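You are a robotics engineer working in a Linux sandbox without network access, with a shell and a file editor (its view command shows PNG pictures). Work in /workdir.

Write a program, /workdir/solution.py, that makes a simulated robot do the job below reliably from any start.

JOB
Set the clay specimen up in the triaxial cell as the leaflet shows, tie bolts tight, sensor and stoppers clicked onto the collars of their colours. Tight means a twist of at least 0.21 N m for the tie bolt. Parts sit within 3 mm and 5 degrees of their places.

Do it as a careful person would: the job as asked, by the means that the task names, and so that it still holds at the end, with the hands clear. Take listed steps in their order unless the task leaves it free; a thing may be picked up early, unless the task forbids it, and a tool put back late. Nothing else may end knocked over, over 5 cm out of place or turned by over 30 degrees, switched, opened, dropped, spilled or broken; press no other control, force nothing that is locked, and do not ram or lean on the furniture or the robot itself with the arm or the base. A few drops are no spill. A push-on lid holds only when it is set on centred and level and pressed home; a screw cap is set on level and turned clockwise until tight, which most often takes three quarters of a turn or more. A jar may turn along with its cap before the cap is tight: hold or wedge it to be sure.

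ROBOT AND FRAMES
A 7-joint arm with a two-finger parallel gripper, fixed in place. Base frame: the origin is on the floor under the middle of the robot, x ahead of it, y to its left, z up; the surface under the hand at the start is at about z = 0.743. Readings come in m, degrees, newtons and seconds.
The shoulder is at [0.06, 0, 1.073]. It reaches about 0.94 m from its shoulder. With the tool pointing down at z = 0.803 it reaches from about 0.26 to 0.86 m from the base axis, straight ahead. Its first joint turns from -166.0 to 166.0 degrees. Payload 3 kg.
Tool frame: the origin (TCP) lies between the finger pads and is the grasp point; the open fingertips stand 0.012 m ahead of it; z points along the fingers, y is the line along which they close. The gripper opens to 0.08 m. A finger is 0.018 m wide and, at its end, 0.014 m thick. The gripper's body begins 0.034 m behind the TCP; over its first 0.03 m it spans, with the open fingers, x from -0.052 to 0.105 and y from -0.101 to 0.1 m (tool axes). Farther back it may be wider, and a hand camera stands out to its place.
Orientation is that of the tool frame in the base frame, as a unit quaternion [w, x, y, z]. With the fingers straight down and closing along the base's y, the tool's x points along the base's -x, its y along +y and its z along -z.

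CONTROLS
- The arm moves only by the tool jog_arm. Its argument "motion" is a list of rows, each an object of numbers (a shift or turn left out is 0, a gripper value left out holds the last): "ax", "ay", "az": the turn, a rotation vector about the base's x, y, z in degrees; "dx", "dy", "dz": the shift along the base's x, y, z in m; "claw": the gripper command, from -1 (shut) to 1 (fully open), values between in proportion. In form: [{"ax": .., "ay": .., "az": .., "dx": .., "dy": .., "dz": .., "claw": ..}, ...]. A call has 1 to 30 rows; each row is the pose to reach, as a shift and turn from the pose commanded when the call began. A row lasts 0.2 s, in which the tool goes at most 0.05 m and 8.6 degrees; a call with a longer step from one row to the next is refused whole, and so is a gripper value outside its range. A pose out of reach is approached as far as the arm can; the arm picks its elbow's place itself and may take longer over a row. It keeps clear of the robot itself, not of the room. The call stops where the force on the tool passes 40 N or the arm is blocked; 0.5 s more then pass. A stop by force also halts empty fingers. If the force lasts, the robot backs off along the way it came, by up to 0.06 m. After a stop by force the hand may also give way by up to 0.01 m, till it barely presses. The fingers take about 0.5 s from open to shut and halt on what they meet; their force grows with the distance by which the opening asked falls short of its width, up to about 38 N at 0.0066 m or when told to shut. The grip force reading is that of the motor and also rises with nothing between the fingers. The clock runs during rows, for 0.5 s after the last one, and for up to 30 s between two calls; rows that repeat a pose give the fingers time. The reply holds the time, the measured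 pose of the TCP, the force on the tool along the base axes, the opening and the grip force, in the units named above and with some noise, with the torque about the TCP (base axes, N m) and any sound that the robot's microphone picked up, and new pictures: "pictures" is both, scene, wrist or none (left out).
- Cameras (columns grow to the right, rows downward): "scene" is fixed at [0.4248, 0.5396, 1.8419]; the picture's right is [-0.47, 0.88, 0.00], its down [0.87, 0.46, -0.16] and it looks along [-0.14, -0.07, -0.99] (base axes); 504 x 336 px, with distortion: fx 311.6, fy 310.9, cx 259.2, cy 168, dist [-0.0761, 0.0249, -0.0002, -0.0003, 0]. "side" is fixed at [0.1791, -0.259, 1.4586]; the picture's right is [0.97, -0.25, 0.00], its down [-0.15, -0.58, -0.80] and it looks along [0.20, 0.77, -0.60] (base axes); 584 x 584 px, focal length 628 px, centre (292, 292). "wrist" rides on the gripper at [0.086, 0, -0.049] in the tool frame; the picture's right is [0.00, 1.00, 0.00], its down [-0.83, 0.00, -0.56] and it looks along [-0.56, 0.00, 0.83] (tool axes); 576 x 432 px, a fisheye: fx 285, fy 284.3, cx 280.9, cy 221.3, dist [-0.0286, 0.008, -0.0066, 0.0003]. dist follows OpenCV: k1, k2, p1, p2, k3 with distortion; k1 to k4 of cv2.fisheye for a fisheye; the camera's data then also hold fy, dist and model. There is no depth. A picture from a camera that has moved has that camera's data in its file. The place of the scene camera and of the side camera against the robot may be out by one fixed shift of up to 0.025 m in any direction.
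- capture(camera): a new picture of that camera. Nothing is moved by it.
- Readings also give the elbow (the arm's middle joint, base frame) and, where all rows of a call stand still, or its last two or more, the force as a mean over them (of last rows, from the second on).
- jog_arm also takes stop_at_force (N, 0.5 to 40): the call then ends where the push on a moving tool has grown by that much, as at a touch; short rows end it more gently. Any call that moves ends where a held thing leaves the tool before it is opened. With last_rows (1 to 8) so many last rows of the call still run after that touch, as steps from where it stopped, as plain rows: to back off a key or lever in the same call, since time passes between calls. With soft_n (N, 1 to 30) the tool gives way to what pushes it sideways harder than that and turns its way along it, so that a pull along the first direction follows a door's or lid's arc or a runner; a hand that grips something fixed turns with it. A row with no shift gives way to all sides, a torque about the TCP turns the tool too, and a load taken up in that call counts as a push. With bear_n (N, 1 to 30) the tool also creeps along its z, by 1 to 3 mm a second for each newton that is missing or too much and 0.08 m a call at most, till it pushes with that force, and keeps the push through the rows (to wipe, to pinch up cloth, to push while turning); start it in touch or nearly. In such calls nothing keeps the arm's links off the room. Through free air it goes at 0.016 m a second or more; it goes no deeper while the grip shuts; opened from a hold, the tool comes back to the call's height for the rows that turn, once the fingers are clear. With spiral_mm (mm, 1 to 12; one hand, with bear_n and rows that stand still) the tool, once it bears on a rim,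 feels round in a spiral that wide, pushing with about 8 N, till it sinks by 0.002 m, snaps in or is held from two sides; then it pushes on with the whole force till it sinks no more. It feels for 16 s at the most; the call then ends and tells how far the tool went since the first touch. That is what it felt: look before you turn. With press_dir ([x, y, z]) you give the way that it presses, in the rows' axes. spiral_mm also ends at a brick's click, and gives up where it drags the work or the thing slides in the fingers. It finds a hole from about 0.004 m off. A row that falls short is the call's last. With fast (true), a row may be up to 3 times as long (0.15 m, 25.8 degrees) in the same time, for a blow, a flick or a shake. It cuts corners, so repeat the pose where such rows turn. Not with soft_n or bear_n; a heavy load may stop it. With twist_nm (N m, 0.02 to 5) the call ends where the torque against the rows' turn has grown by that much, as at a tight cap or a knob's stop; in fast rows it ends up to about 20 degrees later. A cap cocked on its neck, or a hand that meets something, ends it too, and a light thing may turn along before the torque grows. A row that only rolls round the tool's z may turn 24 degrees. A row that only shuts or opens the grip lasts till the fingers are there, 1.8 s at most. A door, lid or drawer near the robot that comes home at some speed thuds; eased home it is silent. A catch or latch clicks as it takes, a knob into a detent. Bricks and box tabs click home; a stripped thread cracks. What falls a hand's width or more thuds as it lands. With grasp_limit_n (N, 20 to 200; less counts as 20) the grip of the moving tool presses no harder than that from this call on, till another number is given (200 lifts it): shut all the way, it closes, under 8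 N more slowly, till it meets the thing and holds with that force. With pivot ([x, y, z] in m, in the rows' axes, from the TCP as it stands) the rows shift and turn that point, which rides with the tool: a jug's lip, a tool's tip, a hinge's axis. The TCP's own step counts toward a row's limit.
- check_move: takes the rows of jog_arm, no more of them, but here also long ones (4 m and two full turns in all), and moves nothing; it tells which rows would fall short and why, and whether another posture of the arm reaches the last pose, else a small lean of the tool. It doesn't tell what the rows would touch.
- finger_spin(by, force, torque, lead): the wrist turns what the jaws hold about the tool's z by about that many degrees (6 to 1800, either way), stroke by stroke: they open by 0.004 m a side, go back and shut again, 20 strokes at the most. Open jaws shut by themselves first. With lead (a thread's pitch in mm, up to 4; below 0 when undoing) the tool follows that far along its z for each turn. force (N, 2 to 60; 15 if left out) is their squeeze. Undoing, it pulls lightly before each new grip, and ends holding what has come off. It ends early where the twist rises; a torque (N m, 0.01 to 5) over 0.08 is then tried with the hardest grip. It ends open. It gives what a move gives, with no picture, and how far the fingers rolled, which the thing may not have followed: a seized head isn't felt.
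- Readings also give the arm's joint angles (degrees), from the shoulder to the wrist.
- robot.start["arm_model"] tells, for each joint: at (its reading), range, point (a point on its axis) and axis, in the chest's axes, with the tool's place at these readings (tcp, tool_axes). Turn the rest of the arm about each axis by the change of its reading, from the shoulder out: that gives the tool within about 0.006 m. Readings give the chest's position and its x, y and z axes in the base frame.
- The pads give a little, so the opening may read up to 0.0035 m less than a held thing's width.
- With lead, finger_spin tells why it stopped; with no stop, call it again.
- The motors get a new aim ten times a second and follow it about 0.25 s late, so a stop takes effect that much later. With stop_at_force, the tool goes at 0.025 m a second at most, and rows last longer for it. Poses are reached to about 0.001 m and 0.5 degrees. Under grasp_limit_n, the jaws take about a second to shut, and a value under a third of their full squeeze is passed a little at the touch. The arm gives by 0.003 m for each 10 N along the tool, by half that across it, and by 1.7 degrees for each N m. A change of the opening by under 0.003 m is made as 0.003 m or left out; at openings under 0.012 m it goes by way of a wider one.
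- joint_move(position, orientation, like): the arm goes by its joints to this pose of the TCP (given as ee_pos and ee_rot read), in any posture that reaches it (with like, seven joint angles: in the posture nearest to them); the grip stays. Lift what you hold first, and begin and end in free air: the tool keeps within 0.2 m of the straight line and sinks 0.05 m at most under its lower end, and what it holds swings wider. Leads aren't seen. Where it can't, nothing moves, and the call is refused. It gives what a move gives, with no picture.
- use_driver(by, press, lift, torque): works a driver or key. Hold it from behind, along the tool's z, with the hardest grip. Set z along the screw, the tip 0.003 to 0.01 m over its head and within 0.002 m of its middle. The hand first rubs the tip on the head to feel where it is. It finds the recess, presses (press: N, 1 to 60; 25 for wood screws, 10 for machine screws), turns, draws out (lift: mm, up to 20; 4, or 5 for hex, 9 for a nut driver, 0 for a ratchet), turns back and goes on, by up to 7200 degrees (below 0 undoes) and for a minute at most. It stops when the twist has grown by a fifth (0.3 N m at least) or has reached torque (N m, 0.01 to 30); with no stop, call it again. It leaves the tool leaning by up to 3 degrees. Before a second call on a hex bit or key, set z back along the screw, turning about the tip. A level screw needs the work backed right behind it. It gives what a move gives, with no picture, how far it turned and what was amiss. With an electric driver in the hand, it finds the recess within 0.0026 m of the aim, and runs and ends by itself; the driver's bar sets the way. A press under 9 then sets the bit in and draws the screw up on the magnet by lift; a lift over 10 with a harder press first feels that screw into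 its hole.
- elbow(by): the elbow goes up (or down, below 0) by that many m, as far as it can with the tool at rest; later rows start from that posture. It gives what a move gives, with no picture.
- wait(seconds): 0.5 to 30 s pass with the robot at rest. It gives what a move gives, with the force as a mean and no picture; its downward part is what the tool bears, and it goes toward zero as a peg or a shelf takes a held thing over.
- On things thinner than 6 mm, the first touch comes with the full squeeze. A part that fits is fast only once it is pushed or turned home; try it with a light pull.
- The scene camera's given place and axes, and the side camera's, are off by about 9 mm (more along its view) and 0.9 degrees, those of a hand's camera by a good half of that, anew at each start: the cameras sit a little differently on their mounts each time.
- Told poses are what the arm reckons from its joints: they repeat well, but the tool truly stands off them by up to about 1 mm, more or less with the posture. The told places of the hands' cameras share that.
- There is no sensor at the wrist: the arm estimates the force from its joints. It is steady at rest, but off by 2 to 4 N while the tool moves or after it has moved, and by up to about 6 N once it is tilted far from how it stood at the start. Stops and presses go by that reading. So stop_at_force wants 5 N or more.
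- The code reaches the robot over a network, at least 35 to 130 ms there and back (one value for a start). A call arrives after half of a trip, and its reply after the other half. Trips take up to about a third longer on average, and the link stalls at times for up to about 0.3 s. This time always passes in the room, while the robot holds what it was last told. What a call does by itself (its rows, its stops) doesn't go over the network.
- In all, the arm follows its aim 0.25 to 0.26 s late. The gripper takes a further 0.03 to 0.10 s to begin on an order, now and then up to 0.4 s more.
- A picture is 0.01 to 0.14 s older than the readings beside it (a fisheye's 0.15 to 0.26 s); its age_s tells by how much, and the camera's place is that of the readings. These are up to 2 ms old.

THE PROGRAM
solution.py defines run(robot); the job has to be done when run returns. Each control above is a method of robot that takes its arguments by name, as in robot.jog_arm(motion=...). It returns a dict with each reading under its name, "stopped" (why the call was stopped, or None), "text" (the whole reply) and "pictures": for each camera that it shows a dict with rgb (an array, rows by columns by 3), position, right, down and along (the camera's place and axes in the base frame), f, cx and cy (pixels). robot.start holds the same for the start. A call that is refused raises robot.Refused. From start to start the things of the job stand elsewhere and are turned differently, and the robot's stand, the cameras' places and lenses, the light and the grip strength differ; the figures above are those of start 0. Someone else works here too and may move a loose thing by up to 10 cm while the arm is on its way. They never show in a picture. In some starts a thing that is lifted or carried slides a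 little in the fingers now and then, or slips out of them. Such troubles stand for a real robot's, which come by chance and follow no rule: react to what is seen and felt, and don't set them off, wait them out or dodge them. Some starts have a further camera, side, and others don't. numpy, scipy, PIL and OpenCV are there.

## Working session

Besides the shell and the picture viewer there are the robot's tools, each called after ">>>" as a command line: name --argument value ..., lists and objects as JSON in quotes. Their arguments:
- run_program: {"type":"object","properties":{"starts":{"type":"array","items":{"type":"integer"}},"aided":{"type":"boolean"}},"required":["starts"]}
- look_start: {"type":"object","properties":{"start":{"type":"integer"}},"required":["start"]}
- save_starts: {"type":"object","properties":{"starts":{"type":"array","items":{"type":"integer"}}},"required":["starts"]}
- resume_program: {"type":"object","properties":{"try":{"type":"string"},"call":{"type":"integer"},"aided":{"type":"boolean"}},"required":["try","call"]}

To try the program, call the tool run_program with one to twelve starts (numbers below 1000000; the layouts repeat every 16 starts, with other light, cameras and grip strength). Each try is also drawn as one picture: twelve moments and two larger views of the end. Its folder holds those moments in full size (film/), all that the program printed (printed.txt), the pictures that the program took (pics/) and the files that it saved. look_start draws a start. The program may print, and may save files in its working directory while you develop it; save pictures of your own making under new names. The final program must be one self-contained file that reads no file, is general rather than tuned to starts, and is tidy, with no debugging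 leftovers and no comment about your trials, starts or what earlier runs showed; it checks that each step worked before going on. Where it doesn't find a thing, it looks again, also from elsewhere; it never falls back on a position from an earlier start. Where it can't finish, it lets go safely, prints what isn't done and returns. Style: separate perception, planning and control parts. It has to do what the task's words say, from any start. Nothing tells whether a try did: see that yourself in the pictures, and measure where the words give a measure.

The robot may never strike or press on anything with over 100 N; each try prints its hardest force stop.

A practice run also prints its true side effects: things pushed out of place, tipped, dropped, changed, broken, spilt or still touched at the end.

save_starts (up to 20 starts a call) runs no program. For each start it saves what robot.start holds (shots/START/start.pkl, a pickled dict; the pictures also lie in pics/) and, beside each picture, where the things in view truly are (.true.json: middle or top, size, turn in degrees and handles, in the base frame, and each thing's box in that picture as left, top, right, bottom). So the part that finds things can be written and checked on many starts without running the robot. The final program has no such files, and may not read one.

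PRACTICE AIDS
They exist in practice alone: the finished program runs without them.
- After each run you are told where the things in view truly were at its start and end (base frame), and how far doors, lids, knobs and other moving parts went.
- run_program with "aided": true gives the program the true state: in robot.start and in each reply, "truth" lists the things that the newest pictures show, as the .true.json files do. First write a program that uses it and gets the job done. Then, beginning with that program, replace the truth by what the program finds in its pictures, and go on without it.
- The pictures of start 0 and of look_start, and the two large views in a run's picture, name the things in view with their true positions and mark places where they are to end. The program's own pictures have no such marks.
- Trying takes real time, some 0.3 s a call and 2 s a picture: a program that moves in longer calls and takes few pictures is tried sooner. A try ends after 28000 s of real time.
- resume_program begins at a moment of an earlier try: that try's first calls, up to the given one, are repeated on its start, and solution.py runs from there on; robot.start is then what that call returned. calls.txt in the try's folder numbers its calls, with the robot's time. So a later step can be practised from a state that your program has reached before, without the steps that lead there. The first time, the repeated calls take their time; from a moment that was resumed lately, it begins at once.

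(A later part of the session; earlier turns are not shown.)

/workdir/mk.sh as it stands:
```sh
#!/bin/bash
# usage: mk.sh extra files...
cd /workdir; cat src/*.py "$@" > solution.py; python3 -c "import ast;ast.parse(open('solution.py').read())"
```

```bash
cd /workdir && cat src/f_scene.py
```

```text
ROUGH_BENCH = 0.743  # as the task gives it
REACH = 0.98
SPREAD = 0.7  # how far from the base the parts are looked for
# Match scores, as multiples of the score at which a thing counts as seen:
LIKELY = 0.65  # will do where the thing is expected
CLEAR = 1.55  # needs no look elsewhere
PLAIN = 2.0  # cannot be bettered
LOW_LIFT = 15 * MM


def bulk(part):
    """The part's coloured or thickest solid, as a shape of its own."""
    body = copy.copy(next((solid for solid in part.shape.solids if solid.colour), part.shape.solids[-1]))
    body.edges = "bts"
    return Shape(body)


def flipped(part, T):
    return T @ pose(part.length * MM * UP, turn(y=180))


def rests(part, lying):
    """The poses in which a part can rest over a place."""
    if lying:
        (body,), foot = bulk(part).solids, part.shape.solids[0]
        lean = np.degrees(np.arctan2(body.radius - foot.radius, body.bottom)) if body.bottom > 0.05 else 0.0
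        return [pose(body.radius * UP, turn(z=yaw) @ turn(y=90 - lean)) @ pose(-(body.bottom + body.top) / 2 * UP)
                for yaw in range(0, 180 if part.reversible else 360, 20 if part.length < 60 else 5)]
    on_its_cap = [flipped(part, np.eye(4))] * (part.rolls and not part.reversible)
    return [pose(rotation=turn(z=yaw)) for yaw in (range(0, 120, 8) if part.shape is HEAD else [0])] + on_its_cap


def held_point(part, T):
    return apply(T, part.hold * MM * UP)


def is_by_ends(grip):
    """Whether the fingers close along the part's axis. A grip is its pose in the tool's frame."""
    return abs(grip[1, 2]) > 0.7


def hold_of(part, grip):
    """Where along its axis the fingers have a part, and how wide it is between them."""
    holds = [(part.length / 2, part.length)] if is_by_ends(grip) else [(part.hold, part.width), *part.waists]
    return MM * np.array(min(holds, key=lambda hold: np.linalg.norm(apply(grip, hold[0] * MM * UP))))


def span(part, grip):
    return hold_of(part, grip)[1]


def squared_up(part, grip):
    """The grip after the flat pads have centred the part between them."""
    axis, point = grip[:3, 2], apply(grip, hold_of(part, grip)[0] * UP)
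    grip = turned_about(grip, point, aligning(axis, axis * ((0, 1, 0) if is_by_ends(grip) else (1, 0, 1))))
    return shifted(grip, (0, np.sign(point[1]) * part.rim * MM - point[1], 0))


def find_grip(part, grip, views, down):
    """How a part sits in the fingers, from views in the tool's frame, in which `down` is given too.

    One camera hardly tells how far off the part is, so it is taken to slide downward unless it plainly went otherwise.
    """
    pads = pose(part.depth * MM * UP, aligning(UP, down * (1, 0, 1)))
    step = np.degrees(MM / part.shape.radius)
    swings = steps_about_zero(0 if part.shape is BALL or is_by_ends(grip) else min(25 * step, 40), step)
    spacing = MM + part.shape.radius / 100

    def evidence(T, shifts, seen_in):
        found, shown = map(sum, zip(*(edge_support(part.shape, T, shifts, view, (), spacing) for view in seen_in)))
        return found - 0.2 * shown, shown

    def fitted(T, sideways, swing):
        slack = (max(sideways / 3, 0.06), 0.3, 3, 2 if part.rim else 0.5, swing, 2)
        T = fit(part.shape, T, views, slack, (6, 4, 3, 2, 1.5, 1, 1), axes=pads)
        return T, *evidence(T, np.zeros((1, 3)), views)

    grip, merit, shown = fitted(grip, 0, 0.03)
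    for sideways, seen_in, lead in ((0, views, 0.15), (9, views[-1:], 0.25)):
        shifts = MM * grid(steps_about_zero(sideways, 1), [0], np.arange(-5, 16)) @ pads[:3, :3].T
        swung = [turned_about(grip, pads[:3, 3], turn(y=angle)) for angle in swings]
        table = np.array([evidence(T, shifts, seen_in)[0] for T in swung])
        row, column = np.unravel_index(table.argmax(), table.shape)
        other, other_merit, _ = fitted(shifted(swung[row], shifts[column]), sideways, 2)
        note("grip", part.name, None, float(merit[0]), float(other_merit[0]), shown, ((other[:3, 3] - grip[:3, 3]) / MM).round(1), angle_between(other[:3, 2], grip[:3, 2]))
        if other_merit > merit + lead * shown:
            grip, merit = other, other_merit
    return grip


class Scene:
    """What the pictures tell about the things on the bench."""

    def __init__(self, tool, wrist_picture):
        self.kinds = cell_parts()
        self.parts = [part for kind in self.kinds.values() for part in kind]
        self.base, self.holder = Thing("cell base", BASE), Thing("parts holder", HOLDER)
        self.leaflet = Thing("leaflet", LEAFLET)
        self.things = [self.base, self.leaflet, self.holder] + self.parts
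        self.held = self.grip = None  # the part in the fingers, and its pose in the tool's frame
        self.glances = []  # the latest views of the held part in the tool's frame, each after the tool's pose
        self.bench = ROUGH_BENCH
        self.spots = []  # where parts have stood, so that the bench surely goes on there
        self.hunches = {}  # the outcome of the latest search for each thing, as (score, pose)
        self.told_mounts = [inverse(tool) @ View(wrist_picture).told]
        self.correction = np.eye(4)

    # ---- what is known

    @property
    def lost(self):
        """The things whose place is not known, the plainest first."""
        lost = [thing for thing in self.things if thing.pose is None and thing is not self.held]
        return sorted(lost, key=lambda thing: (thing in self.parts, thing.shape is not HEAD, -thing.sure))

    @property
    def floor(self):
        """The height under which the hand must not go: it stays over whatever is lost."""
        return self.bench + max([thing.shape.points[:, 2].max() for thing in self.lost], default=0.0)

    @property
    def told_mount(self):
        mounts = np.array(self.told_mounts)
        return pose(mounts[:, :3, 3].mean(0), Rotation.from_matrix(mounts[:, :3, :3]).mean().as_matrix())

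    @property
    def mount(self):
        return self.told_mount @ self.correction

    def known(self, without=None):
        return [(thing.shape, thing.pose) for thing in self.things if thing.pose is not None and thing is not without]

    def seats(self, part):
        return [self.base.pose @ pose(MM * np.array(part.seat), turn(z=angle)) for angle in part.turns]

    def nests(self, part):
        """The empty places for a part in the holder."""
        nests = [self.holder.pose @ pose(MM * np.array(place)) for place in HOLDER_PLACES.get(part.shape, ())]
        return [nest for nest in nests if all(distance(nest, T) > 10 * MM for _, T in self.known())]

    @contextlib.contextmanager
    def supposing(self, poses):
        """Lets things stand elsewhere while a plan is weighed."""
        real = {thing: thing.pose for thing in poses}
        try:
            for thing in poses:
                thing.pose = poses[thing]
            yield
        finally:
            for thing in poses:
                thing.pose = real[thing]

    def before(self, part):
        return self.parts[:self.parts.index(part)]

    def on_top_of(self, part):
        """The parts on the cell that are in the way to this one's seat, the uppermost last."""
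        tower = self.before(self.kinds["plugs"][0])
        later = [] if part.shape is BOLT else tower[self.parts.index(part) + 1:]
        return [other for other in later if other.carrier is self.base]

    def at_turn_of(self, part):
        """Supposes that all the parts before this one sit on their seats."""
        return self.supposing({other: self.seats(other)[0] for other in self.before(part)})

    def lift(self, part, carrier):
        """How far a part has to go straight up to come free."""
        if carrier is self.base:
            return part.rise * MM
        return 0.048 if carrier is self.holder and part.shape is BOLT else LOW_LIFT

    def gaps(self, points):
        return np.min([shape.gap_to(apply(inverse(T), points)) for shape, T in self.known()], axis=0)

    def move(self, thing, T):
        """Gives a thing a new pose, and takes along what it carries."""
        old = thing.last_seen if thing.pose is None else thing.pose
        for part in self.parts:
            if part.carrier is thing:
                part.pose = T @ inverse(old) @ part.pose
        thing.pose = T

    def lose(self, thing):
        thing.last_seen, thing.pose, thing.carrier = thing.pose, None, None
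        if thing in self.parts:
            thing.seated = False

    def take(self, part, view):
        """Notes that the fingers have shut on a part, which may have shifted it on its support."""
        grip = squared_up(part, inverse(view.tool) @ part.pose)
        foot = pose(grip[:3, 3], aligning(UP, -view.tool[2, :3] * (1, 0, 1)))
        shift, lean = (0.06, 2) if part.shape is BOLT and part.carrier else (3, 0.03)
        self.held, self.glances = part, []
        self.lose(part)
        self.grip = fit(part.shape, grip, [view.carried_to(np.eye(4), self.known())],
                        (shift, 0.3, 0.06, 0.03, lean, 2), (4, 3, 2, 1.5, 1, 1), axes=foot)
        note("in hand", part.name, view.tool @ self.grip, -1.0, view.tool @ grip)

    def release(self, T, carrier=None):
        self.held.pose, self.held.carrier = T, carrier
        self.held = self.grip = None

    def view(self, picture, tool, gap):
        view = View(picture)
        self.told_mounts.append(inverse(tool) @ view.told)
        view.pose = view.told @ self.correction
        view.tool = view.told @ inverse(self.told_mount)
        view.cover = [(Shape(*fingers(gap), *PALM), view.tool)]
        return view

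    # ---- searching

    def calibrate(self, views):
        """Finds the base, the bench's height and how the camera sits; tells whether they fit."""
        base = self.base.pose
        if base is None:
            _, base = best_of(find_base(view, self.bench) for view in views[:2])
        correction, base = calibrate(views, base, self.correction, self.told_mount, self.base.pose is None)
        note("cal", "cell base", base, match_score(BASE, base, views))
        if match_score(BASE, base, views) < self.base.sure or abs(base[2, 3] - ROUGH_BENCH) > 0.03:
            return False
        for thing in self.things:
            if thing.pose is not None:
                thing.pose = raised(thing.pose, base[2, 3] - self.bench)
        self.correction, self.base.pose, self.bench = correction, base, base[2, 3]
        return True

    def places(self, centre, radius):
        """Free places round a centre, on the bench or on the boards that lie on it."""
        places = np.r_[centre[:2], self.bench] + square_of_shifts(radius, 4 * MM)
        local = apply(inverse(self.base.pose), places)
        places = places[(np.linalg.norm(places[:, :2] - centre[:2], axis=1) < radius)
                        & (np.linalg.norm(places[:, :2], axis=1) < REACH) & (np.abs(local[:, 1]) < 0.36)]
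        places[self.gaps(places + 6 * MM * UP) < 0, 2] += 10.5 * MM
        return places[self.gaps(places + 6 * MM * UP) > 3 * MM]

    def search(self, thing, views, radius, need=1.0):
        """Looks for a lost thing within the radius of where it was last seen."""
        if thing in self.parts:
            score, T, carrier = self.find_part(thing, views, radius)
        else:
            score, T, carrier = *find_moved(thing.shape, thing.last_seen, views), None
        note("search", thing.name, T, score, carrier and carrier.name)
        self.hunches[thing] = score, T
        if score > need * thing.sure:
            self.move(thing, T)
            thing.carrier = carrier
            self.spots.append(T[:2, 3])

    def find_part(self, part, views, radius):
        """The best match for a part, as (score, pose, carrier). A less usual rest has to match better."""
        centre, reach = apply(part.last_seen, part.shape.middle), radius + part.shape.radius
        best = best_of([(*NO_MATCH, None)]
                       + [(*self.measure_near(part, T, views), carrier) for T, carrier in self.haunts(part)])
        for look in (self.likeliest, self.tumbled):
            score, T = look(part, views, centre, reach) if best[0] < PLAIN * part.sure else NO_MATCH
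            if score > 1.07 * best[0]:
                best = score, T, None
        return best

    def haunts(self, part):
        """The nests and the seat into which a part may have fallen, as (pose, carrier)."""
        haunts = [(nest, self.holder) for nest in self.nests(part)]
        if part.seat and all(other.seated for other in self.before(part)):
            haunts += [(seat, self.base) for seat in self.seats(part)[:1] if flat_distance(seat, part.last_seen) < 0.1]
        return haunts

    def likeliest(self, part, views, centre, radius):
        """The best match for a part that stands or lies flat within a circle, as (score, pose)."""
        places, best = self.places(centre, radius), NO_MATCH
        mostly_lies = part in self.kinds["plugs"]
        for lying in (mostly_lies, not mostly_lies)[:1 + part.rolls]:
            if best[0] < CLEAR * part.sure:
                best = best_of([best] + candidates(part.shape, rests(part, lying), places, views, self.known()))
        note("likeliest", part.name, best[1], best[0])
        return best

    def tumbled(self, part, views, centre, radius):
        """The best match for a part that has come to rest in any way, on or against other things."""
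        if part.shape in (WALL, BALL):  # too faint to tell from what they would lie on
            return NO_MATCH
        body, square = bulk(part), square_of_shifts(radius, 4 * MM)
        flat = square[np.linalg.norm(square, axis=1) < radius] + np.r_[centre[:2], self.bench]
        middles = np.vstack([flat + height * MM * UP for height in np.arange(2, part.length + 70, 4)])
        gaps = np.minimum(self.gaps(middles), middles[:, 2] - self.bench)
        thickness = min(np.ptp(body.points, axis=0))
        middles = middles[(gaps > thickness / 2 - 2 * MM) & (gaps < body.radius + 2 * MM)]
        found = [(score, flipped(part, T) if part.reversible and tilt(T) > 90 else T)
                 for score, T in find_tumbled(part.shape, body, middles, views, self.known())
                 if self.gaps(apply(T, part.shape.points)).min() > -3 * MM]
        note("tumbled", part.name, None, [round(f[0], 2) for f in found], len(middles))
        return best_of(found)

    def find_furnishings(self, views):
        """Finds the leaflet, and the holder with the parts in it."""
        if self.leaflet.pose is None:
            score, T = find_leaflet(views, self.base.pose)
            self.leaflet.pose = T if score > self.leaflet.sure else None
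        if self.holder.pose is None and self.holder.last_seen is None:
            places = self.places(self.base.pose[:3, 3], SPREAD)
            score, T = find_holder(places[places[:, 2] < self.bench + MM], views, self.known())
            if score > self.holder.sure:
                self.holder.pose = T
                self.read_holder(views)

    def read_holder(self, views):
        parts = [part for part in self.parts if part.shape in HOLDER_PLACES]
        for part in parts:
            part.pose, part.carrier = self.nests(part)[0], self.holder
        for part in parts:
            near = best_views(views, part.pose[:3, 3], 4) or views
            if part.shape is not BALL and not self.confirm(part, near, near):
                self.lose(part)

    def guess(self, views):
        """Notes for each lost part where on the whole bench a closer look is most worth while."""
        parts = self.lost
        for part in parts:
            score, T = best_of([self.likeliest(part, views, self.base.pose[:3, 3], SPREAD),
                                self.hunches.pop(part, NO_MATCH)])
            part.pose = T if score > LIKELY * part.sure else None
        for part in parts:
            if part.pose is not None:
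                self.lose(part)

    def read_collars(self, views):
        """Gives each stopper and the sensor the collar of its colour as its seat."""
        ring = np.array([9.5 * direction(angle) for angle in range(0, 360, 30)])

        def likeness(part, collar):
            points = apply(self.base.pose, MM * (ring + (*collar, 30.3)))
            return sum(sample(view.colours[part.shape.solids[1].colour], view.project(points)).mean()
                       for view in best_views(views, points[0], 4))

        plugs = self.kinds["plugs"]
        for part, collar in zip(plugs, max(itertools.permutations(COLLARS),
                                           key=lambda order: sum(map(likeness, plugs, order)))):
            part.seat = (*collar, 31.5)

    # ---- close looks

    def missing(self, view):
        """The things that the view would show plainly at their places, but does not."""
        gone = []
        for thing in [self.base] if self.held else self.things:
            if thing.pose is None or thing.carrier is self.base or thing.shape is BALL:
                continue
            others = self.known(thing)
            near = view.pixel_size(thing.pose[:3, 3]) < 1.6 * MM
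            if near and share_shown(thing.shape, thing.pose, view, others) > 0.6:
                score, _ = best_match(thing.shape, [thing.pose], square_of_shifts(3 * MM, 0.75 * MM), [view], others)
                note("watch", thing.name, None, score)
                if score < 0.4 * thing.sure:
                    gone.append(thing)
        return gone

    def confirm(self, part, views, proofs, reach=6 * MM):
        """Measures a part anew near where it is taken to be, and tells whether the proofs show it there."""
        others = self.known(part)
        _, T = best_match(part.shape, [part.pose], square_of_shifts(reach, MM), views, others)
        upright = (20, 20, 1 if part.shape is BALL else 0.1, FIXED, FIXED, 10)
        T = fit(part.shape, T, views, LEANING if part.shape is BOLT and part.carrier else upright, hidden_by=others)
        score = match_score(part.shape, T, proofs, others)
        note("confirm", part.name, T, score)
        if score > LIKELY * part.sure:
            part.pose = T
        return score > LIKELY * part.sure

    def measure_near(self, part, near, views):
        """The best match for a part that is a few millimetres off a pose in any way, as (score, pose)."""
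        others, side = self.known(part), steps_about_zero(6 * MM, 1.5 * MM)
        if part.shape is BALL:  # it rests in the dimple and hides it, or it has rolled off
            shifts = square_of_shifts(1.5 * MM, 0.5 * MM)
            score = match_scores(BALL, near, shifts, views, others).max()
            return score * (score > match_scores(DIMPLE, near, shifts, views).max()), near
        _, T = best_match(part.shape, [near], grid(side, side, MM * np.arange(-1.5, part.lip + 4, 1.5)), views, others)
        T = fit(part.shape, T, views, ANY_WAY, hidden_by=others, axes=pose(held_point(part, T)))
        sunk = T[2, 3] < near[2, 3] - 3 * MM  # then it is the support that matches
        return 0.0 if sunk else match_score(part.shape, T, views, others), T

    def follow_base(self, views, least_shift=0.0):
        """Measures the base anew, in case it has been nudged."""
        others = self.known(self.base)
        T = fit(BASE, self.base.pose, views, reaches=(5, 3, 2, 1.5, 1, 1), hidden_by=others)
        note("base", "cell base", T, match_score(BASE, T, views, others), self.base.pose)
        if match_score(BASE, T, views, others) > self.base.sure and distance(T, self.base.pose) > least_shift:
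            self.move(self.base, T)

    def check_seat(self, part, views):
        """Measures a part that was left on its seat, and notes whether it sits there."""
        if sum(share_shown(part.shape, part.pose, view, self.known(part)) for view in views) < 0.5:
            part.seated = True  # covered by other parts
            return
        score, T = self.measure_near(part, part.pose, views)
        shift, twist = held_point(part, T) - held_point(part, part.pose), turn_vector(T[:3, :3] @ part.pose[:3, :3].T)
        note("seat", part.name, T, score, (shift / MM).round(1), np.linalg.norm(twist))
        aside = 2.3 * MM if part in self.kinds["stack"] else 4 * MM  # the seats of the others centre them
        part.seated = bool(np.hypot(*shift[:2]) < aside and abs(shift[2]) < 2.3 * MM and np.linalg.norm(twist) < 3.5)
        if score < LIKELY * part.sure:
            self.lose(part)
        elif not part.seated:
            part.pose = T

    def gauge_bolt(self, bolt, view):
        """How far a tie bolt has gone into its thread."""
        others, seat = self.known(bolt), self.seats(bolt)[0]
        _, T = best_match(BOLT, [seat], grid([0.0], [0.0], np.arange(-10, 6, 0.5) * MM), [view], others)
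        T = fit(BOLT, T, [view], (0.1, 0.1, 5, FIXED, FIXED, FIXED), hidden_by=others)
        note("gauge", bolt.name, T, match_score(BOLT, T, [view], others), seat)
        bolt.pose = at_height(seat, T[2, 3])
        return seat[2, 3] - T[2, 3]

    def measure_grip(self, view):
        """Measures how the held part sits in the fingers, by this view and the last ones from near by."""
        self.glances = [glance for glance in self.glances[-2:] if distance(glance[0], view.tool) < 0.06]
        self.glances.append((view.tool, view.carried_to(np.eye(4), self.known())))
        before = self.grip
        self.grip = find_grip(self.held, self.grip, [glance[1] for glance in self.glances], -view.tool[2, :3])
        note("in hand", self.held.name, view.tool @ self.grip, match_score(self.held.shape, self.grip, [self.glances[-1][1]]), view.tool @ before)
        view.cover.append((self.held.shape, view.tool @ self.grip))
```

```bash
cd /workdir && cat src/a_base.py src/c_parts.py src/c_things.py; cat plansim.py; cat exp6.py; cat rec.py
```

```text
"""Sets a clay specimen up in a triaxial cell, in the order that the leaflet shows.

Sections: geometry, the parts' shapes, perception, planning, control, the job.
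Lengths are in metres and angles in degrees; a pose is a 4 x 4 matrix in the base frame.
"""
import collections
import contextlib
import copy
import functools
import heapq
import itertools
from dataclasses import dataclass, field, replace

import cv2
import numpy as np
from scipy import ndimage
from scipy.spatial.transform import Rotation

MM = 0.001
UP = np.array([0.0, 0.0, 1.0])


class Failure(Exception):
    """A step could not be done."""


# ======================================================================================
# Geometry
# ======================================================================================

def pose(position=(0, 0, 0), rotation=np.eye(3)):
    T = np.eye(4)
    T[:3, :3] = rotation
    T[:3, 3] = position
    return T


def turn(x=0.0, y=0.0, z=0.0):
    """The rotation matrix of a rotation vector."""
    return cv2.Rodrigues(np.radians([float(x), float(y), float(z)]))[0]


def turn_vector(R):
    return Rotation.from_matrix(R).as_rotvec(degrees=True)


def inverse(T):
    return pose(-T[:3, :3].T @ T[:3, 3], T[:3, :3].T)


def apply(T, points):
    return np.asarray(points, float) @ T[:3, :3].T + T[:3, 3]


def shifted(T, shift):
    return pose(T[:3, 3] + shift, T[:3, :3])


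def raised(T, by):
    return shifted(T, by * UP)


def turned_about(T, point, R):
    return pose(point - R @ point, R) @ T


def at_height(T, z):
    return raised(T, z - T[2, 3])


def unit(v):
    return v / (np.linalg.norm(v, axis=-1, keepdims=True) + 1e-12)


def heading(v):
    return float(np.degrees(np.arctan2(v[1], v[0])))


def direction(angle):
    return turn(z=angle)[:, 0]


def wrap(angle, period=360.0):
    return (angle + period / 2) % period - period / 2


def angle_between(a, b):
    return float(np.degrees(np.arctan2(np.linalg.norm(np.cross(a, b)), np.dot(a, b))))


def aligning(a, b):
    """The smallest rotation that takes direction a to direction b."""
    return turn(*(unit(np.cross(a, b)) * angle_between(a, b)))


def tilt(T):
    return angle_between(T[:3, 2], UP)


def is_lying(T):
    return 45 < tilt(T) < 135


def distance(A, B):
    return float(np.linalg.norm(A[:3, 3] - B[:3, 3]))


def flat_distance(A, B):
    return float(np.linalg.norm(A[:2, 3] - B[:2, 3]))


def between(A, B, share):
    w = turn_vector(B[:3, :3] @ A[:3, :3].T)
    return pose(A[:3, 3] + share * (B[:3, 3] - A[:3, 3]), turn(*(share * w)) @ A[:3, :3])


def hand_rotation(yaw, pitch=0.0):
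    """Fingers down and the camera looking toward yaw; pitch swings the fingers that way."""
    return turn(z=yaw) @ turn(y=180.0 - pitch)


# The cell base's frame: origin on the bench under the pedestal, y away from the collars.
LUG_ANGLES = (90, 210, 330)
LUGS = [62 * direction(angle)[:2] for angle in LUG_ANGLES]
COLLARS = [(-50, -101.9), (0, -101.9), (50, -101.9)]

BASE = Shape(
    Block((-79, -124, 0), (79, 81.7, 11)),
    Drum(44.2, 30.3, 33.3, edges="bt"),
    Drum(19, 33.3, 44, edges="t"),
    Block((-69.3, -117.4, 11), (69.3, -86.2, 29), colour="brass"),
    *[Drum(13, 29, 30.3, at, edges="t") for at in COLLARS],
    *[Drum(4.2, 30.3, 46, at, edges="") for at in COLLARS],
    fused=[Drum(54.8, 11, 30, bore=45, colour="blue", edges="ts")]
    + [Drum(12.3, 11, 30, at, edges="ts") for at in LUGS])
DISC = Shape(Drum(18.8, 0.2, 6))
SPECIMEN = Shape(Drum(18.9, 0.2, 75.8, colour="clay"))
PLATEN = Shape(Drum(18.7, 0.2, 15.8, colour="brass"))
WALL = Shape(Drum(50, 0, 130, bore=44.8, edges="btsi"), clear=True)
HEAD = Shape(
    Drum(16.8, 15.5, 41.8, bore=8.3, edges="ts"),
    fused=[Drum(54.8, 4, 15.2, bore=20, colour="blue")]
    + [Drum(12.3, 4, 15.2, at, bore=6, colour="blue") for at in LUGS])
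BOLT = Shape(
    Drum(3.7, 1, 152.6, edges="s"),
    Drum(8.5, 152.6, 160.3, edges="b"),
    Drum(14, 160.3, 174.6, colour="black", edges="bs"),
    Drum(13.3, 174.6, 175.2, edges="t"))
PISTON = Shape(Drum(6, 0, 75.5, edges="bs"), Drum(11.9, 75.5, 89, bore=4.8, edges="btsi"))
BALL = Shape(Sphere(7.9))
DIMPLE = Shape(Drum(4.8, 0, 1.6, edges="t"))  # what the ball rests in, in the ball's frame


def plug(length, colour):
    """A stopper or the sensor: a steel socket, mouth down, under a coloured cap."""
    return Shape(Drum(9.9, 0.2, 15.7, edges="bs"), Drum(10.9, 15.7, length - 2, colour=colour, edges="bs"),
                 Drum(9.1, length - 2, length - 0.2, edges="t"))


# The holder's frame: origin on the bench under its board, y toward the bolts.
HOLDER_DISCS = [(-85.5, -28.5, 22), (-10.5, -28.5, 22)]
HOLDER_BOLTS = [(-60.5, 34.5, 10), (-0.5, 34.5, 10), (59.5, 34.5, 10)]
HOLDER_BALL = (60, -28.5, 24.5)
HOLDER_PLACES = {DISC: HOLDER_DISCS, BOLT: HOLDER_BOLTS, BALL: [HOLDER_BALL]}
HOLDER = Shape(
    Block((-135, -60, 0), (135, 60, 10)),
    Block((-121, 14, 10), (83.5, 54, 45.3)),
    Drum(5.7, 44, 45.5, (-106, 34), edges="t"),
    Drum(8.5, 10, 27, HOLDER_BALL[:2], edges="s"),
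    *[Drum(10, 10, 21.5, place[:2], edges="") for place in HOLDER_DISCS])

# The leaflet's frame: origin on the bench under the middle of its lower edge, y toward its back.
LEAFLET = Shape(Easel((-210, 0, 5), (210, 193, 264), back=149))


def fingers(gap):
    """The two fingers in the tool frame."""
    half = gap / MM / 2
    steps = [((-9, 0, -7), (9, 15, 12)), ((-10, 6, -18), (10, 23, -7)), ((-10.5, 7, -34), (10.5, 27, -18))]
    return [Block((x0, y, z0), (x1, y + y1 - y0, z1))
            for (x0, y0, z0), (x1, y1, z1) in steps for y in (half + y0, -half - y1)]


PALM = [Block((-22, -102, -60), (22, 102, -34)), Block((-30, -104, -108), (30, 104, -60))]
WRIST = [
    Block((-52, -30, -110), (-22, 30, -45.5)),
    Block((22, -22, -110), (97, 22, -43)),
    Block((97, -22, -105), (116, 22, -58)),
    Block((-28, -100, -155), (28, 100, -108)),
    Drum(48, -290, -100)]
OPEN_PADS = Shape(Lines(*[np.array(path) * (1, side, 1) + (0, 0.3, 0) for side in (1, -1) for path in (
    [(8.8, 41, 10.2), (8.8, 49.2, 10.2), (8.8, 49.5, -4.85)],
    [(8.8, 41, -4.85), (8.8, 48.5, -4.85), (-8.8, 48.5, -4.85), (-8.8, 41, -4.85)])]))


@dataclass(eq=False)
class Thing:
    """Something on the bench. Its pose is None while it is not known."""

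    name: str
    shape: Shape
    pose: np.ndarray = field(default=None, init=False)
    last_seen: np.ndarray = field(default=None, init=False)  # its pose before it was lost
    carrier: object = field(default=None, init=False)  # the thing that it sits in, if not the bench
    sure = 0.4  # the least match score at which it counts as seen


@dataclass(eq=False)
class Part(Thing):
    """A part of the cell, and how it is handled. Sizes in millimetres, along its own axis."""

    length: float
    width: float  # between the fingers
    hold: float  # where the fingers take it
    seat: tuple  # its place in the cell base's frame
    rise: float = 12  # how far over its seat it is free
    lip: float = 5  # a touch higher over its seat than this means that it has landed on an edge
    depth: float = 3  # how far ahead of the TCP the held point lies
    rim: float = 0  # how far from the axis it is held
    squeeze: float = 200  # N
    turns: tuple = tuple(range(0, 360, 15))  # the turns about the axis at which it fits
    reversible: bool = False
    rolls: bool = False  # it may lie on its side
    waists: tuple = ()  # other places to take it when it lies, as (where, width), the best balanced first
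    sure: float = 0.4
    seated: bool = field(default=False, init=False)


LUG_TO_LUG = 132 * MM  # how far over its seat a tie bolt has its tip in the head's lug
THREAD = 7.4 * MM  # how far it is screwed in from its seat
THREAD_PITCH = 1.25  # mm


def cell_parts():
    """The parts by their kind, in the leaflet's order."""
    def disc(name, height):
        return Part(name, DISC, 6.3, 38, 3.2, (0, 0, height), depth=9.6, reversible=True)

    def push_fit(name, length, colour, hold):
        return Part(name, plug(length, colour), length, 22, hold, None, rise=22, rolls=True, sure=0.35)

    return {
        "stack": [
            disc("lower porous disc", 44),
            Part("clay specimen", SPECIMEN, 76, 38, 60, (0, 0, 50.3), squeeze=20, reversible=True, rolls=True,
                 waists=((38, 38),)),
            disc("upper porous disc", 126.3),
            Part("top platen", PLATEN, 16, 38, 9, (0, 0, 132.6), depth=6, reversible=True)],
        "wall": [Part("cell wall", WALL, 130, 5, 118, (0, 0, 30), rise=132, lip=2.2, rim=47.4, reversible=True,
                      rolls=True, sure=0.2)],
        "head": [Part("cell head", HEAD, 42, 34, 31, (0, 0, 156), lip=2.6, turns=(0, 120, 240))],
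        "bolts": [Part(f"tie bolt {number}", BOLT, 176, 28, 168.5, (*lug, 26), rise=154, lip=2.6, depth=6, rolls=True,
                       waists=((115, 7.4), (135, 7.4), (90, 7.4), (65, 7.4)), sure=0.38)
                  for number, lug in enumerate(LUGS, 1)],
        "piston": [Part("loading piston", PISTON, 89, 24, 82, (0, 0, 148.6), rise=57, lip=47.2, rolls=True,
                        waists=((56, 12), (36, 12)), sure=0.35)],
        "ball": [Part("steel ball", BALL, 16, 16, 8, (0, 0, 236), depth=8, sure=0.33)],
        "plugs": [push_fit("blue stopper", 38, "blue", 27), push_fit("pressure sensor", 52, "black", 34),
                  push_fit("red stopper", 38, "red", 27)],
    }


# planning-only walk through the job on the 16 layouts (states from /tmp/states.pkl)
exec(open('/tmp/ld.py').read())
ST=pickle.load(open('/tmp/states.pkl','rb'))
def carry(P,S,part,st,to,lift,rise):
    room=P.room(span(part,S.grip),part,S.grip); ends=[]
    for s,h in((st,lift),(to,rise)):
        T=raised(s.tool,h); ends.append(P.way_out(Stance(T,P.arm.follow(T,s.joints)),room))
    way=[ends[0].joints]+P.route(*ends,room); q=np.vstack([np.linspace(a,b,6) for a,b in zip(way,way[1:])])
    p=apply(inverse(S.base.pose),P.arm.forward(q)[1])/MM
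    return 'z%d/%d out%d n%d'%(p[:,2].mean(),p[:,2].max(),min(p[0,1],p[-1,1])-p[:,1].min(),len(way)-1)
def set_in(P,S,due,log,route=True):
    for _ in range(5):
        part,st,g=P.next_pick(due); lift=S.lift(part,part.carrier); grip=squared_up(part,inverse(st.tool)@part.pose); S.held,S.grip=part,grip; S.lose(part)
        plan=part is due and P.seating(part,grip); c=S.base
        if not plan: plan=P.nesting(part,grip); c=S.holder
        if not plan: plan=P.parking(part,grip); c=None
        if not plan: raise Failure('no place')
        log.append((part,c,g,route and carry(P,S,part,st,plan[0],lift,S.lift(part,c)))); T=plan[1]
        if c is None and is_lying(T): T=shifted(pose(rotation=turn(z=heading(T[:3,2])))@rests(part,True)[0],np.r_[apply(T,bulk(part).middle)[:2],S.bench])
        S.release(T,c)
        if c is S.base: part.seated=True; return
    raise Failure('loop')
if sys.argv[0].endswith('plansim.py'):
  for k in eval(sys.argv[1]):
    S,N=scene_of(dict(state=ST[k])); P=_J[0].planner; log=[]; t=time.time()
    try:
        for due in S.parts: set_in(P,S,due,log)
    except Failure as f: print('FAIL',due.name,f)
    print(k,'%ds'%(time.time()-t),'parked',[p.name.split()[-1] for p,c,g,r in log if c is not S.base],[r for p,c,g,r in log[-3:]],flush=True)

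# ---- practice only: the whole job (no tightening), each part let fall once on its way ----
_D=dict(t=None,done=set(),gone=set()); MOST_TRIES=5; _print=print
_WHICH=globals().get('_WHICH','')
def print(*a):
    if not str(a[0]).startswith('Setback'): _print(*a)
_call,_take,_lose,_inspect=Arm.call,Scene.take,Scene.lose,Job.inspect
def _take2(S,part,view):
    _take(S,part,view); _D['t']=None
    if part not in _D['done'] and any(w in part.name for w in _WHICH.split(',')): _D['t']=_D['j'].arm.reply['time_s']+_D['rng'].uniform(2.5,12)
def _call2(A,control,**kw):
    j,rng=_D['j'],_D['rng']; way=None
    if j.scene.held and _D['t'] and A.reply['time_s']+2>_D['t'] and 'stop_at_force' not in kw:
        if control=='joint_move':
            a,b=A.stance.joints,np.array(kw['like']); s=rng.uniform(0.05,0.7); T=j.planner.arm.tool_pose(a+s*(b-a)); t,_D['t']=_D['t'],None
            A.swing(T,a+s*(b-a)); way=(j.planner.arm.tool_pose(a+(s+0.3)*(b-a))-T)[:3,3]; way*=min(1,0.07/(np.linalg.norm(way)+1e-9))
        elif control=='jog_arm' and 'pictures' not in kw and 'dx' in kw['motion'][0]:
            r=kw['motion'][min(3,len(kw['motion'])-1)]; way=np.array([r['dx'],r['dy'],r['dz']])
    if way is None: return _call(A,control,**kw)
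    rows=[dict(zip(('dx','dy','dz'),(way*k/4).tolist())) for k in (1,2,3,4)]
    rows[1]['claw']=float(min(1,2*(A.gap+0.008)/0.08-1)); _D['t']=None; _D['done'].add(j.scene.held)
    _call(A,'jog_arm',motion=rows); _call(A,'jog_arm',motion=[{'claw':-1.0}]*4)
    note('drop',j.scene.held.name,A.tool@j.scene.grip)
    A.reply=dict(A.reply,stopped='dropped')
def _lose2(S,thing):
    if thing not in _D['gone']: _lose(S,thing)
Arm.call,Scene.take,Scene.lose=_call2,_take2,_lose2
Job.inspect=lambda j,p: p in _D['gone'] or _inspect(j,p)
def _run(robot):
    j=_D['j']=Job(robot); S=j.scene; _D['rng']=np.random.default_rng(int(robot.start['pictures']['wrist']['rgb'].sum()))
    j.torques=dict.fromkeys(j.torques,1.0)
    for _ in range(8):
        try: j.do(); break
        except Failure as f:
            part=next((p for p in S.lost+S.parts if p in S.parts and not p.seated),None)
            _print('FAILED',part and part.name); note('failed',part and part.name,None)
            if part is None: break
            if S.held: j.let_go(j.arm.tool@S.grip)
            names=[p.name for p in S.parts]; i=S.parts.index(part)
            for p in S.parts[i:11] if part.shape in (WALL,HEAD,PISTON) else [part]:
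                _D['gone'].add(p); p.seated=True; p.carrier=S.base
                if p.pose is None: p.pose=raised(S.base.pose,-1)
            if i<4:
                for p in S.parts[i+1:4]: p.seat=(0,0,p.seat[2]-part.length)


# ---- development recorder ----
import pickle as _pk, time as _tm, traceback as _tb
class _Rec:
    def __init__(s,robot):
        s._r=robot; s.Refused=robot.Refused; s.start=robot.start; s._f=open('log.pkl','wb'); s._n=0; s._w('start',{},robot.start)
    def _w(s,name,kw,r):
        if isinstance(r,dict):
            r=dict(r)
            if r.get('pictures'):
                r['pictures']={c:dict(p,rgb=cv2.imencode('.png',p['rgb'],[cv2.IMWRITE_PNG_COMPRESSION,1])[1]) for c,p in r['pictures'].items()}
        _pk.dump((name,kw,r),s._f); s._f.flush()
    def __getattr__(s,name):
        f=getattr(s._r,name)
        def call(**kw):
            try: r=f(**kw)
            except s.Refused as e:
                s._w(name,kw,str(e)); raise
            s._w(name,kw,r); return r
        return call
_R=[None]
def note(kind,name,T,*rest):
    _R[0]._w('note',{},(kind,name,T,tuple(str(x) if isinstance(x,Grasp) else x for x in rest),_tm.process_time()))
_run=run
def run(robot):
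    t=_tm.time(); c=_tm.process_time()
    _R[0]=_Rec(robot)
    try: _run(_R[0])
    except Exception as e:
        open('crash.txt','w').write(_tb.format_exc()); print('CRASH',repr(e)[:150],_tb.extract_tb(e.__traceback__)[-1].name)
    finally: print('real',round(_tm.time()-t),'cpu',round(_tm.process_time()-c))
def _dump(j):
    S=j.scene; l=lambda T:None if T is None else np.asarray(T).tolist()
    return dict(things={t.name:(l(t.pose),getattr(t.carrier,'name',None),l(getattr(t,'seat',None)),l(t.last_seen),getattr(t,'seated',False)) for t in S.things},mount=l(S.told_mount),C=l(S.correction),held=S.held and S.held.name,grip=l(S.grip),
      spots=l(S.spots),torques=list(j.torques.values()),bench=float(S.bench))
def _restore(j,st):
    S=j.scene; N={t.name:t for t in S.things}; a=lambda T:None if T is None else np.array(T)
    for n,(T,c,seat,*more) in st['things'].items():
        N[n].pose=a(T); N[n].carrier=N.get(c)
        if more: N[n].last_seen=a(more[0])
        if isinstance(N[n],Part):
            if more: N[n].seated=more[1]
            if N[n].seat is None: N[n].seat=seat
    S.told_mounts=[a(st['mount'])]*50; S.correction=a(st['C']); S.held=N.get(st['held']); S.grip=a(st['grip'])
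    S.spots=[a(x) for x in st.get('spots',[])]; S.bench=st.get('bench') or S.base.pose[2,3]
    j.torques=dict(zip(j.torques,st.get('torques',[0,0,0])))
    return N
if 'STATE' in globals():
    _init=Job.__init__
    def _i(s,robot):
        if not robot.start.get('pictures'): robot.start['pictures']=robot.capture(camera='wrist')['pictures']
        _init(s,robot); _restore(s,STATE)
    Job.__init__=_i
```

```bash
cd /workdir && cat /tmp/ld.py; cat ed.py; ./mk.sh rec.py && (python3 plansim.py 'range(0,16,2)' > /tmp/p0.txt 2>&1 & python3 plansim.py 'range(1,16,2)' > /tmp/p1.txt 2>&1; wait); cat /tmp/p0.txt /tmp/p1.txt
```

```text
exec(open('/workdir/replay.py').read())
src=open('/workdir/rec.py').read(); exec(src[src.index('def _dump'):])
def split(LL):
    L=[]; N={}
    for l in LL:
        if l[0]=='note': N.setdefault(len(L)-1,[]).append(l[2])
        else: L.append(l)
    return L,N
MID={'porous disc':3.15,'clay specimen':38,'top platen':8,'cell wall':65,'cell head':21,'tie bolt':88,'loading piston':44.5,'steel ball':8,'blue stopper':19,'red stopper':19,'pressure sensor':26}
def terr(name,T,truth):
    tn=next(k for k in MID if k in name); c=apply(T,[0,0,MID[tn]*MM]); xs=[x for x in truth if x['name']==tn]
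    if not xs: return np.full(3,np.nan)
    x=min(xs,key=lambda x:np.linalg.norm(c-x['centre'])); tc=np.array(x['centre'])
    if tn=='cell head': tc=tc-0.0095*direction(x['yaw']+90)
    return (c-tc)/MM
def session(d,step=-1):
    """job restored at a 'step' note, calls, notes"""
    LL=load(d if '/' in d else 'runs/'+d); L,N=split(LL); j=Job(Fake(LL,0)) if L[0][2].get('pictures') else None
    if j is None:
        LL[0][2]['pictures']=L[1][2]['pictures']; j=Job(Fake(LL,0))
    st=[(c,n) for c,ns in N.items() for n in ns if n[0]=='step']
    c,n=st[step] if step<0 else [x for x in st if x[0]<=step][-1]
    P=_restore(j,n[3][0]); return j,j.scene,P,L,N
def wrist_calls(L): return [c for c,l in enumerate(L) if c and isinstance(l[2],dict) and 'wrist' in (l[2].get('pictures') or {})]
def truepose(x):
    tn=x['name']; R=turn(z=x['yaw'])
    if 45<x['tilt']<135: R=turn(z=x['yaw']+180)@turn(y=90)
    c=np.array(x['centre'])
    if tn=='cell head': c=c-0.0095*direction(x['yaw']+90)
    return pose(c,R)@pose([0,0,-MID[tn]*MM])
def episodes(word,pat='*'):
    for f in sorted(glob.glob('/tmp/C/%s.pkl'%pat)):
        for e in pickle.load(open(f,'rb')):
            picks=[m for _,_,ms in e['calls'] for m in ms if m[0]=='pick']
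            if picks and word in picks[0][1]:
                for _,r,_ in e['calls']:
                    for p in (r.get('pictures') or {}).values(): p['rgb']=cv2.imdecode(p['rgb'],1)
                e['name']=picks[0][1]; yield e
_J=[]
def scene_of(e):
    if not _J: _J.append(session('016_start0',-1)[0] if 0 else Job(type('R',(),{'start':pickle.load(open('/workdir/shots/0/start.pkl','rb'))})()))
    P=_restore(_J[0],e['state']); return _J[0].scene,P
def true_of(name,near,truth):
    tn=next(k for k in MID if k in name); return min([x for x in truth if x['name']==tn],key=lambda x:np.linalg.norm(near-x['centre']),default=None)
def dropped(pat='*',word=''):
    import os
    for f in sorted(glob.glob('/tmp/D/%s.pkl'%pat)):
        e=pickle.load(open(f,'rb'))
        if not any(w in e['name'] for w in word.split(',')): continue
        S,P=scene_of(e); part=P[e['name']]
        if part.pose is not None or S.held or not e['calls'] or S.base.pose is None: continue
        calls=[r for r in e['calls'][:3] if 'wrist' in r['pictures']]
        for r in calls:
            for p in r['pictures'].values(): p['rgb']=cv2.imdecode(p['rgb'],1)
        views=[mkview(S,r) for r in calls]
        tn=next(k for k in MID if k in part.name)
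        tr=[x for r in calls[::-1] for x in r.get('truth') or [] if x['name']==tn and not any(o is not part and tn in o.name and o.pose is not None and np.linalg.norm(terr(o.name,o.pose,[x]))<12 for o in S.parts)]
        yield os.path.basename(f)[1:-4],S,part,views,true_of(part.name,e['T'][:3,3],tr)
import glob
def sub(f,old,new,n=1):
    f=glob.glob(f'/workdir/src/{f}*.py')[0]; s=open(f).read()
    assert s.count(old)>=1 and (n==0 or s.count(old)==n),(f,old,s.count(old))
    open(f,'w').write(s.replace(old,new))
def block(f,start,end,new):
    f=glob.glob(f'/workdir/src/{f}*.py')[0]; s=open(f).read()
    assert s.count(start)==1,(start,s.count(start))
    a=s.index(start); b=len(s) if end is None else s.index(end,a+1)
    open(f,'w').write(s[:a]+new+s[b:])
0 28s parked ['sensor'] ['z48/48 out0 n1', 'z120/189 out0 n3', 'z188/200 out45 n7']
2 34s parked ['stopper', 'sensor'] ['z149/200 out48 n4', 'z150/199 out47 n8', 'z117/182 out0 n3']
4 32s parked [] ['z144/199 out55 n5', 'z119/189 out0 n2', 'z190/200 out0 n7']
6 31s parked ['stopper'] ['z88/120 out2 n4', 'z95/119 out0 n3', 'z142/200 out0 n4']
8 28s parked [] ['z103/119 out59 n3', 'z120/189 out0 n4', 'z129/182 out0 n3']
10 28s parked ['stopper', 'sensor', 'stopper'] ['z155/199 out36 n8', 'z86/120 out15 n3', 'z186/280 out36 n6']
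12 48s parked ['stopper', 'stopper'] ['z235/285 out0 n7', 'z83/120 out39 n3', 'z216/279 out39 n5']
14 24s parked [] ['z88/120 out0 n10', 'z137/199 out54 n10', 'z116/182 out0 n3']
1 40s parked ['wall', 'stopper'] ['z95/120 out0 n3', 'z48/48 out0 n1', 'z116/182 out0 n2']
3 27s parked [] ['z129/182 out0 n3', 'z120/189 out0 n3', 'z116/182 out0 n2']
5 27s parked ['sensor', 'stopper'] ['z188/203 out39 n7', 'z48/48 out0 n1', 'z116/182 out0 n3']
7 20s parked [] ['z93/119 out0 n3', 'z140/189 out0 n5', 'z134/199 out0 n7']
9 47s parked ['wall', 'sensor', 'stopper'] ['z120/189 out0 n3', 'z48/48 out0 n2', 'z141/199 out0 n4']
11 31s parked ['sensor'] ['z43/48 out0 n1', 'z120/189 out0 n3', 'z116/182 out0 n3']
13 35s parked ['stopper', 'sensor'] ['z48/48 out0 n1', 'z137/200 out51 n6', 'z118/182 out0 n2']
15 19s parked [] ['z109/120 out26 n4', 'z113/189 out0 n1', 'z116/182 out0 n2']
```

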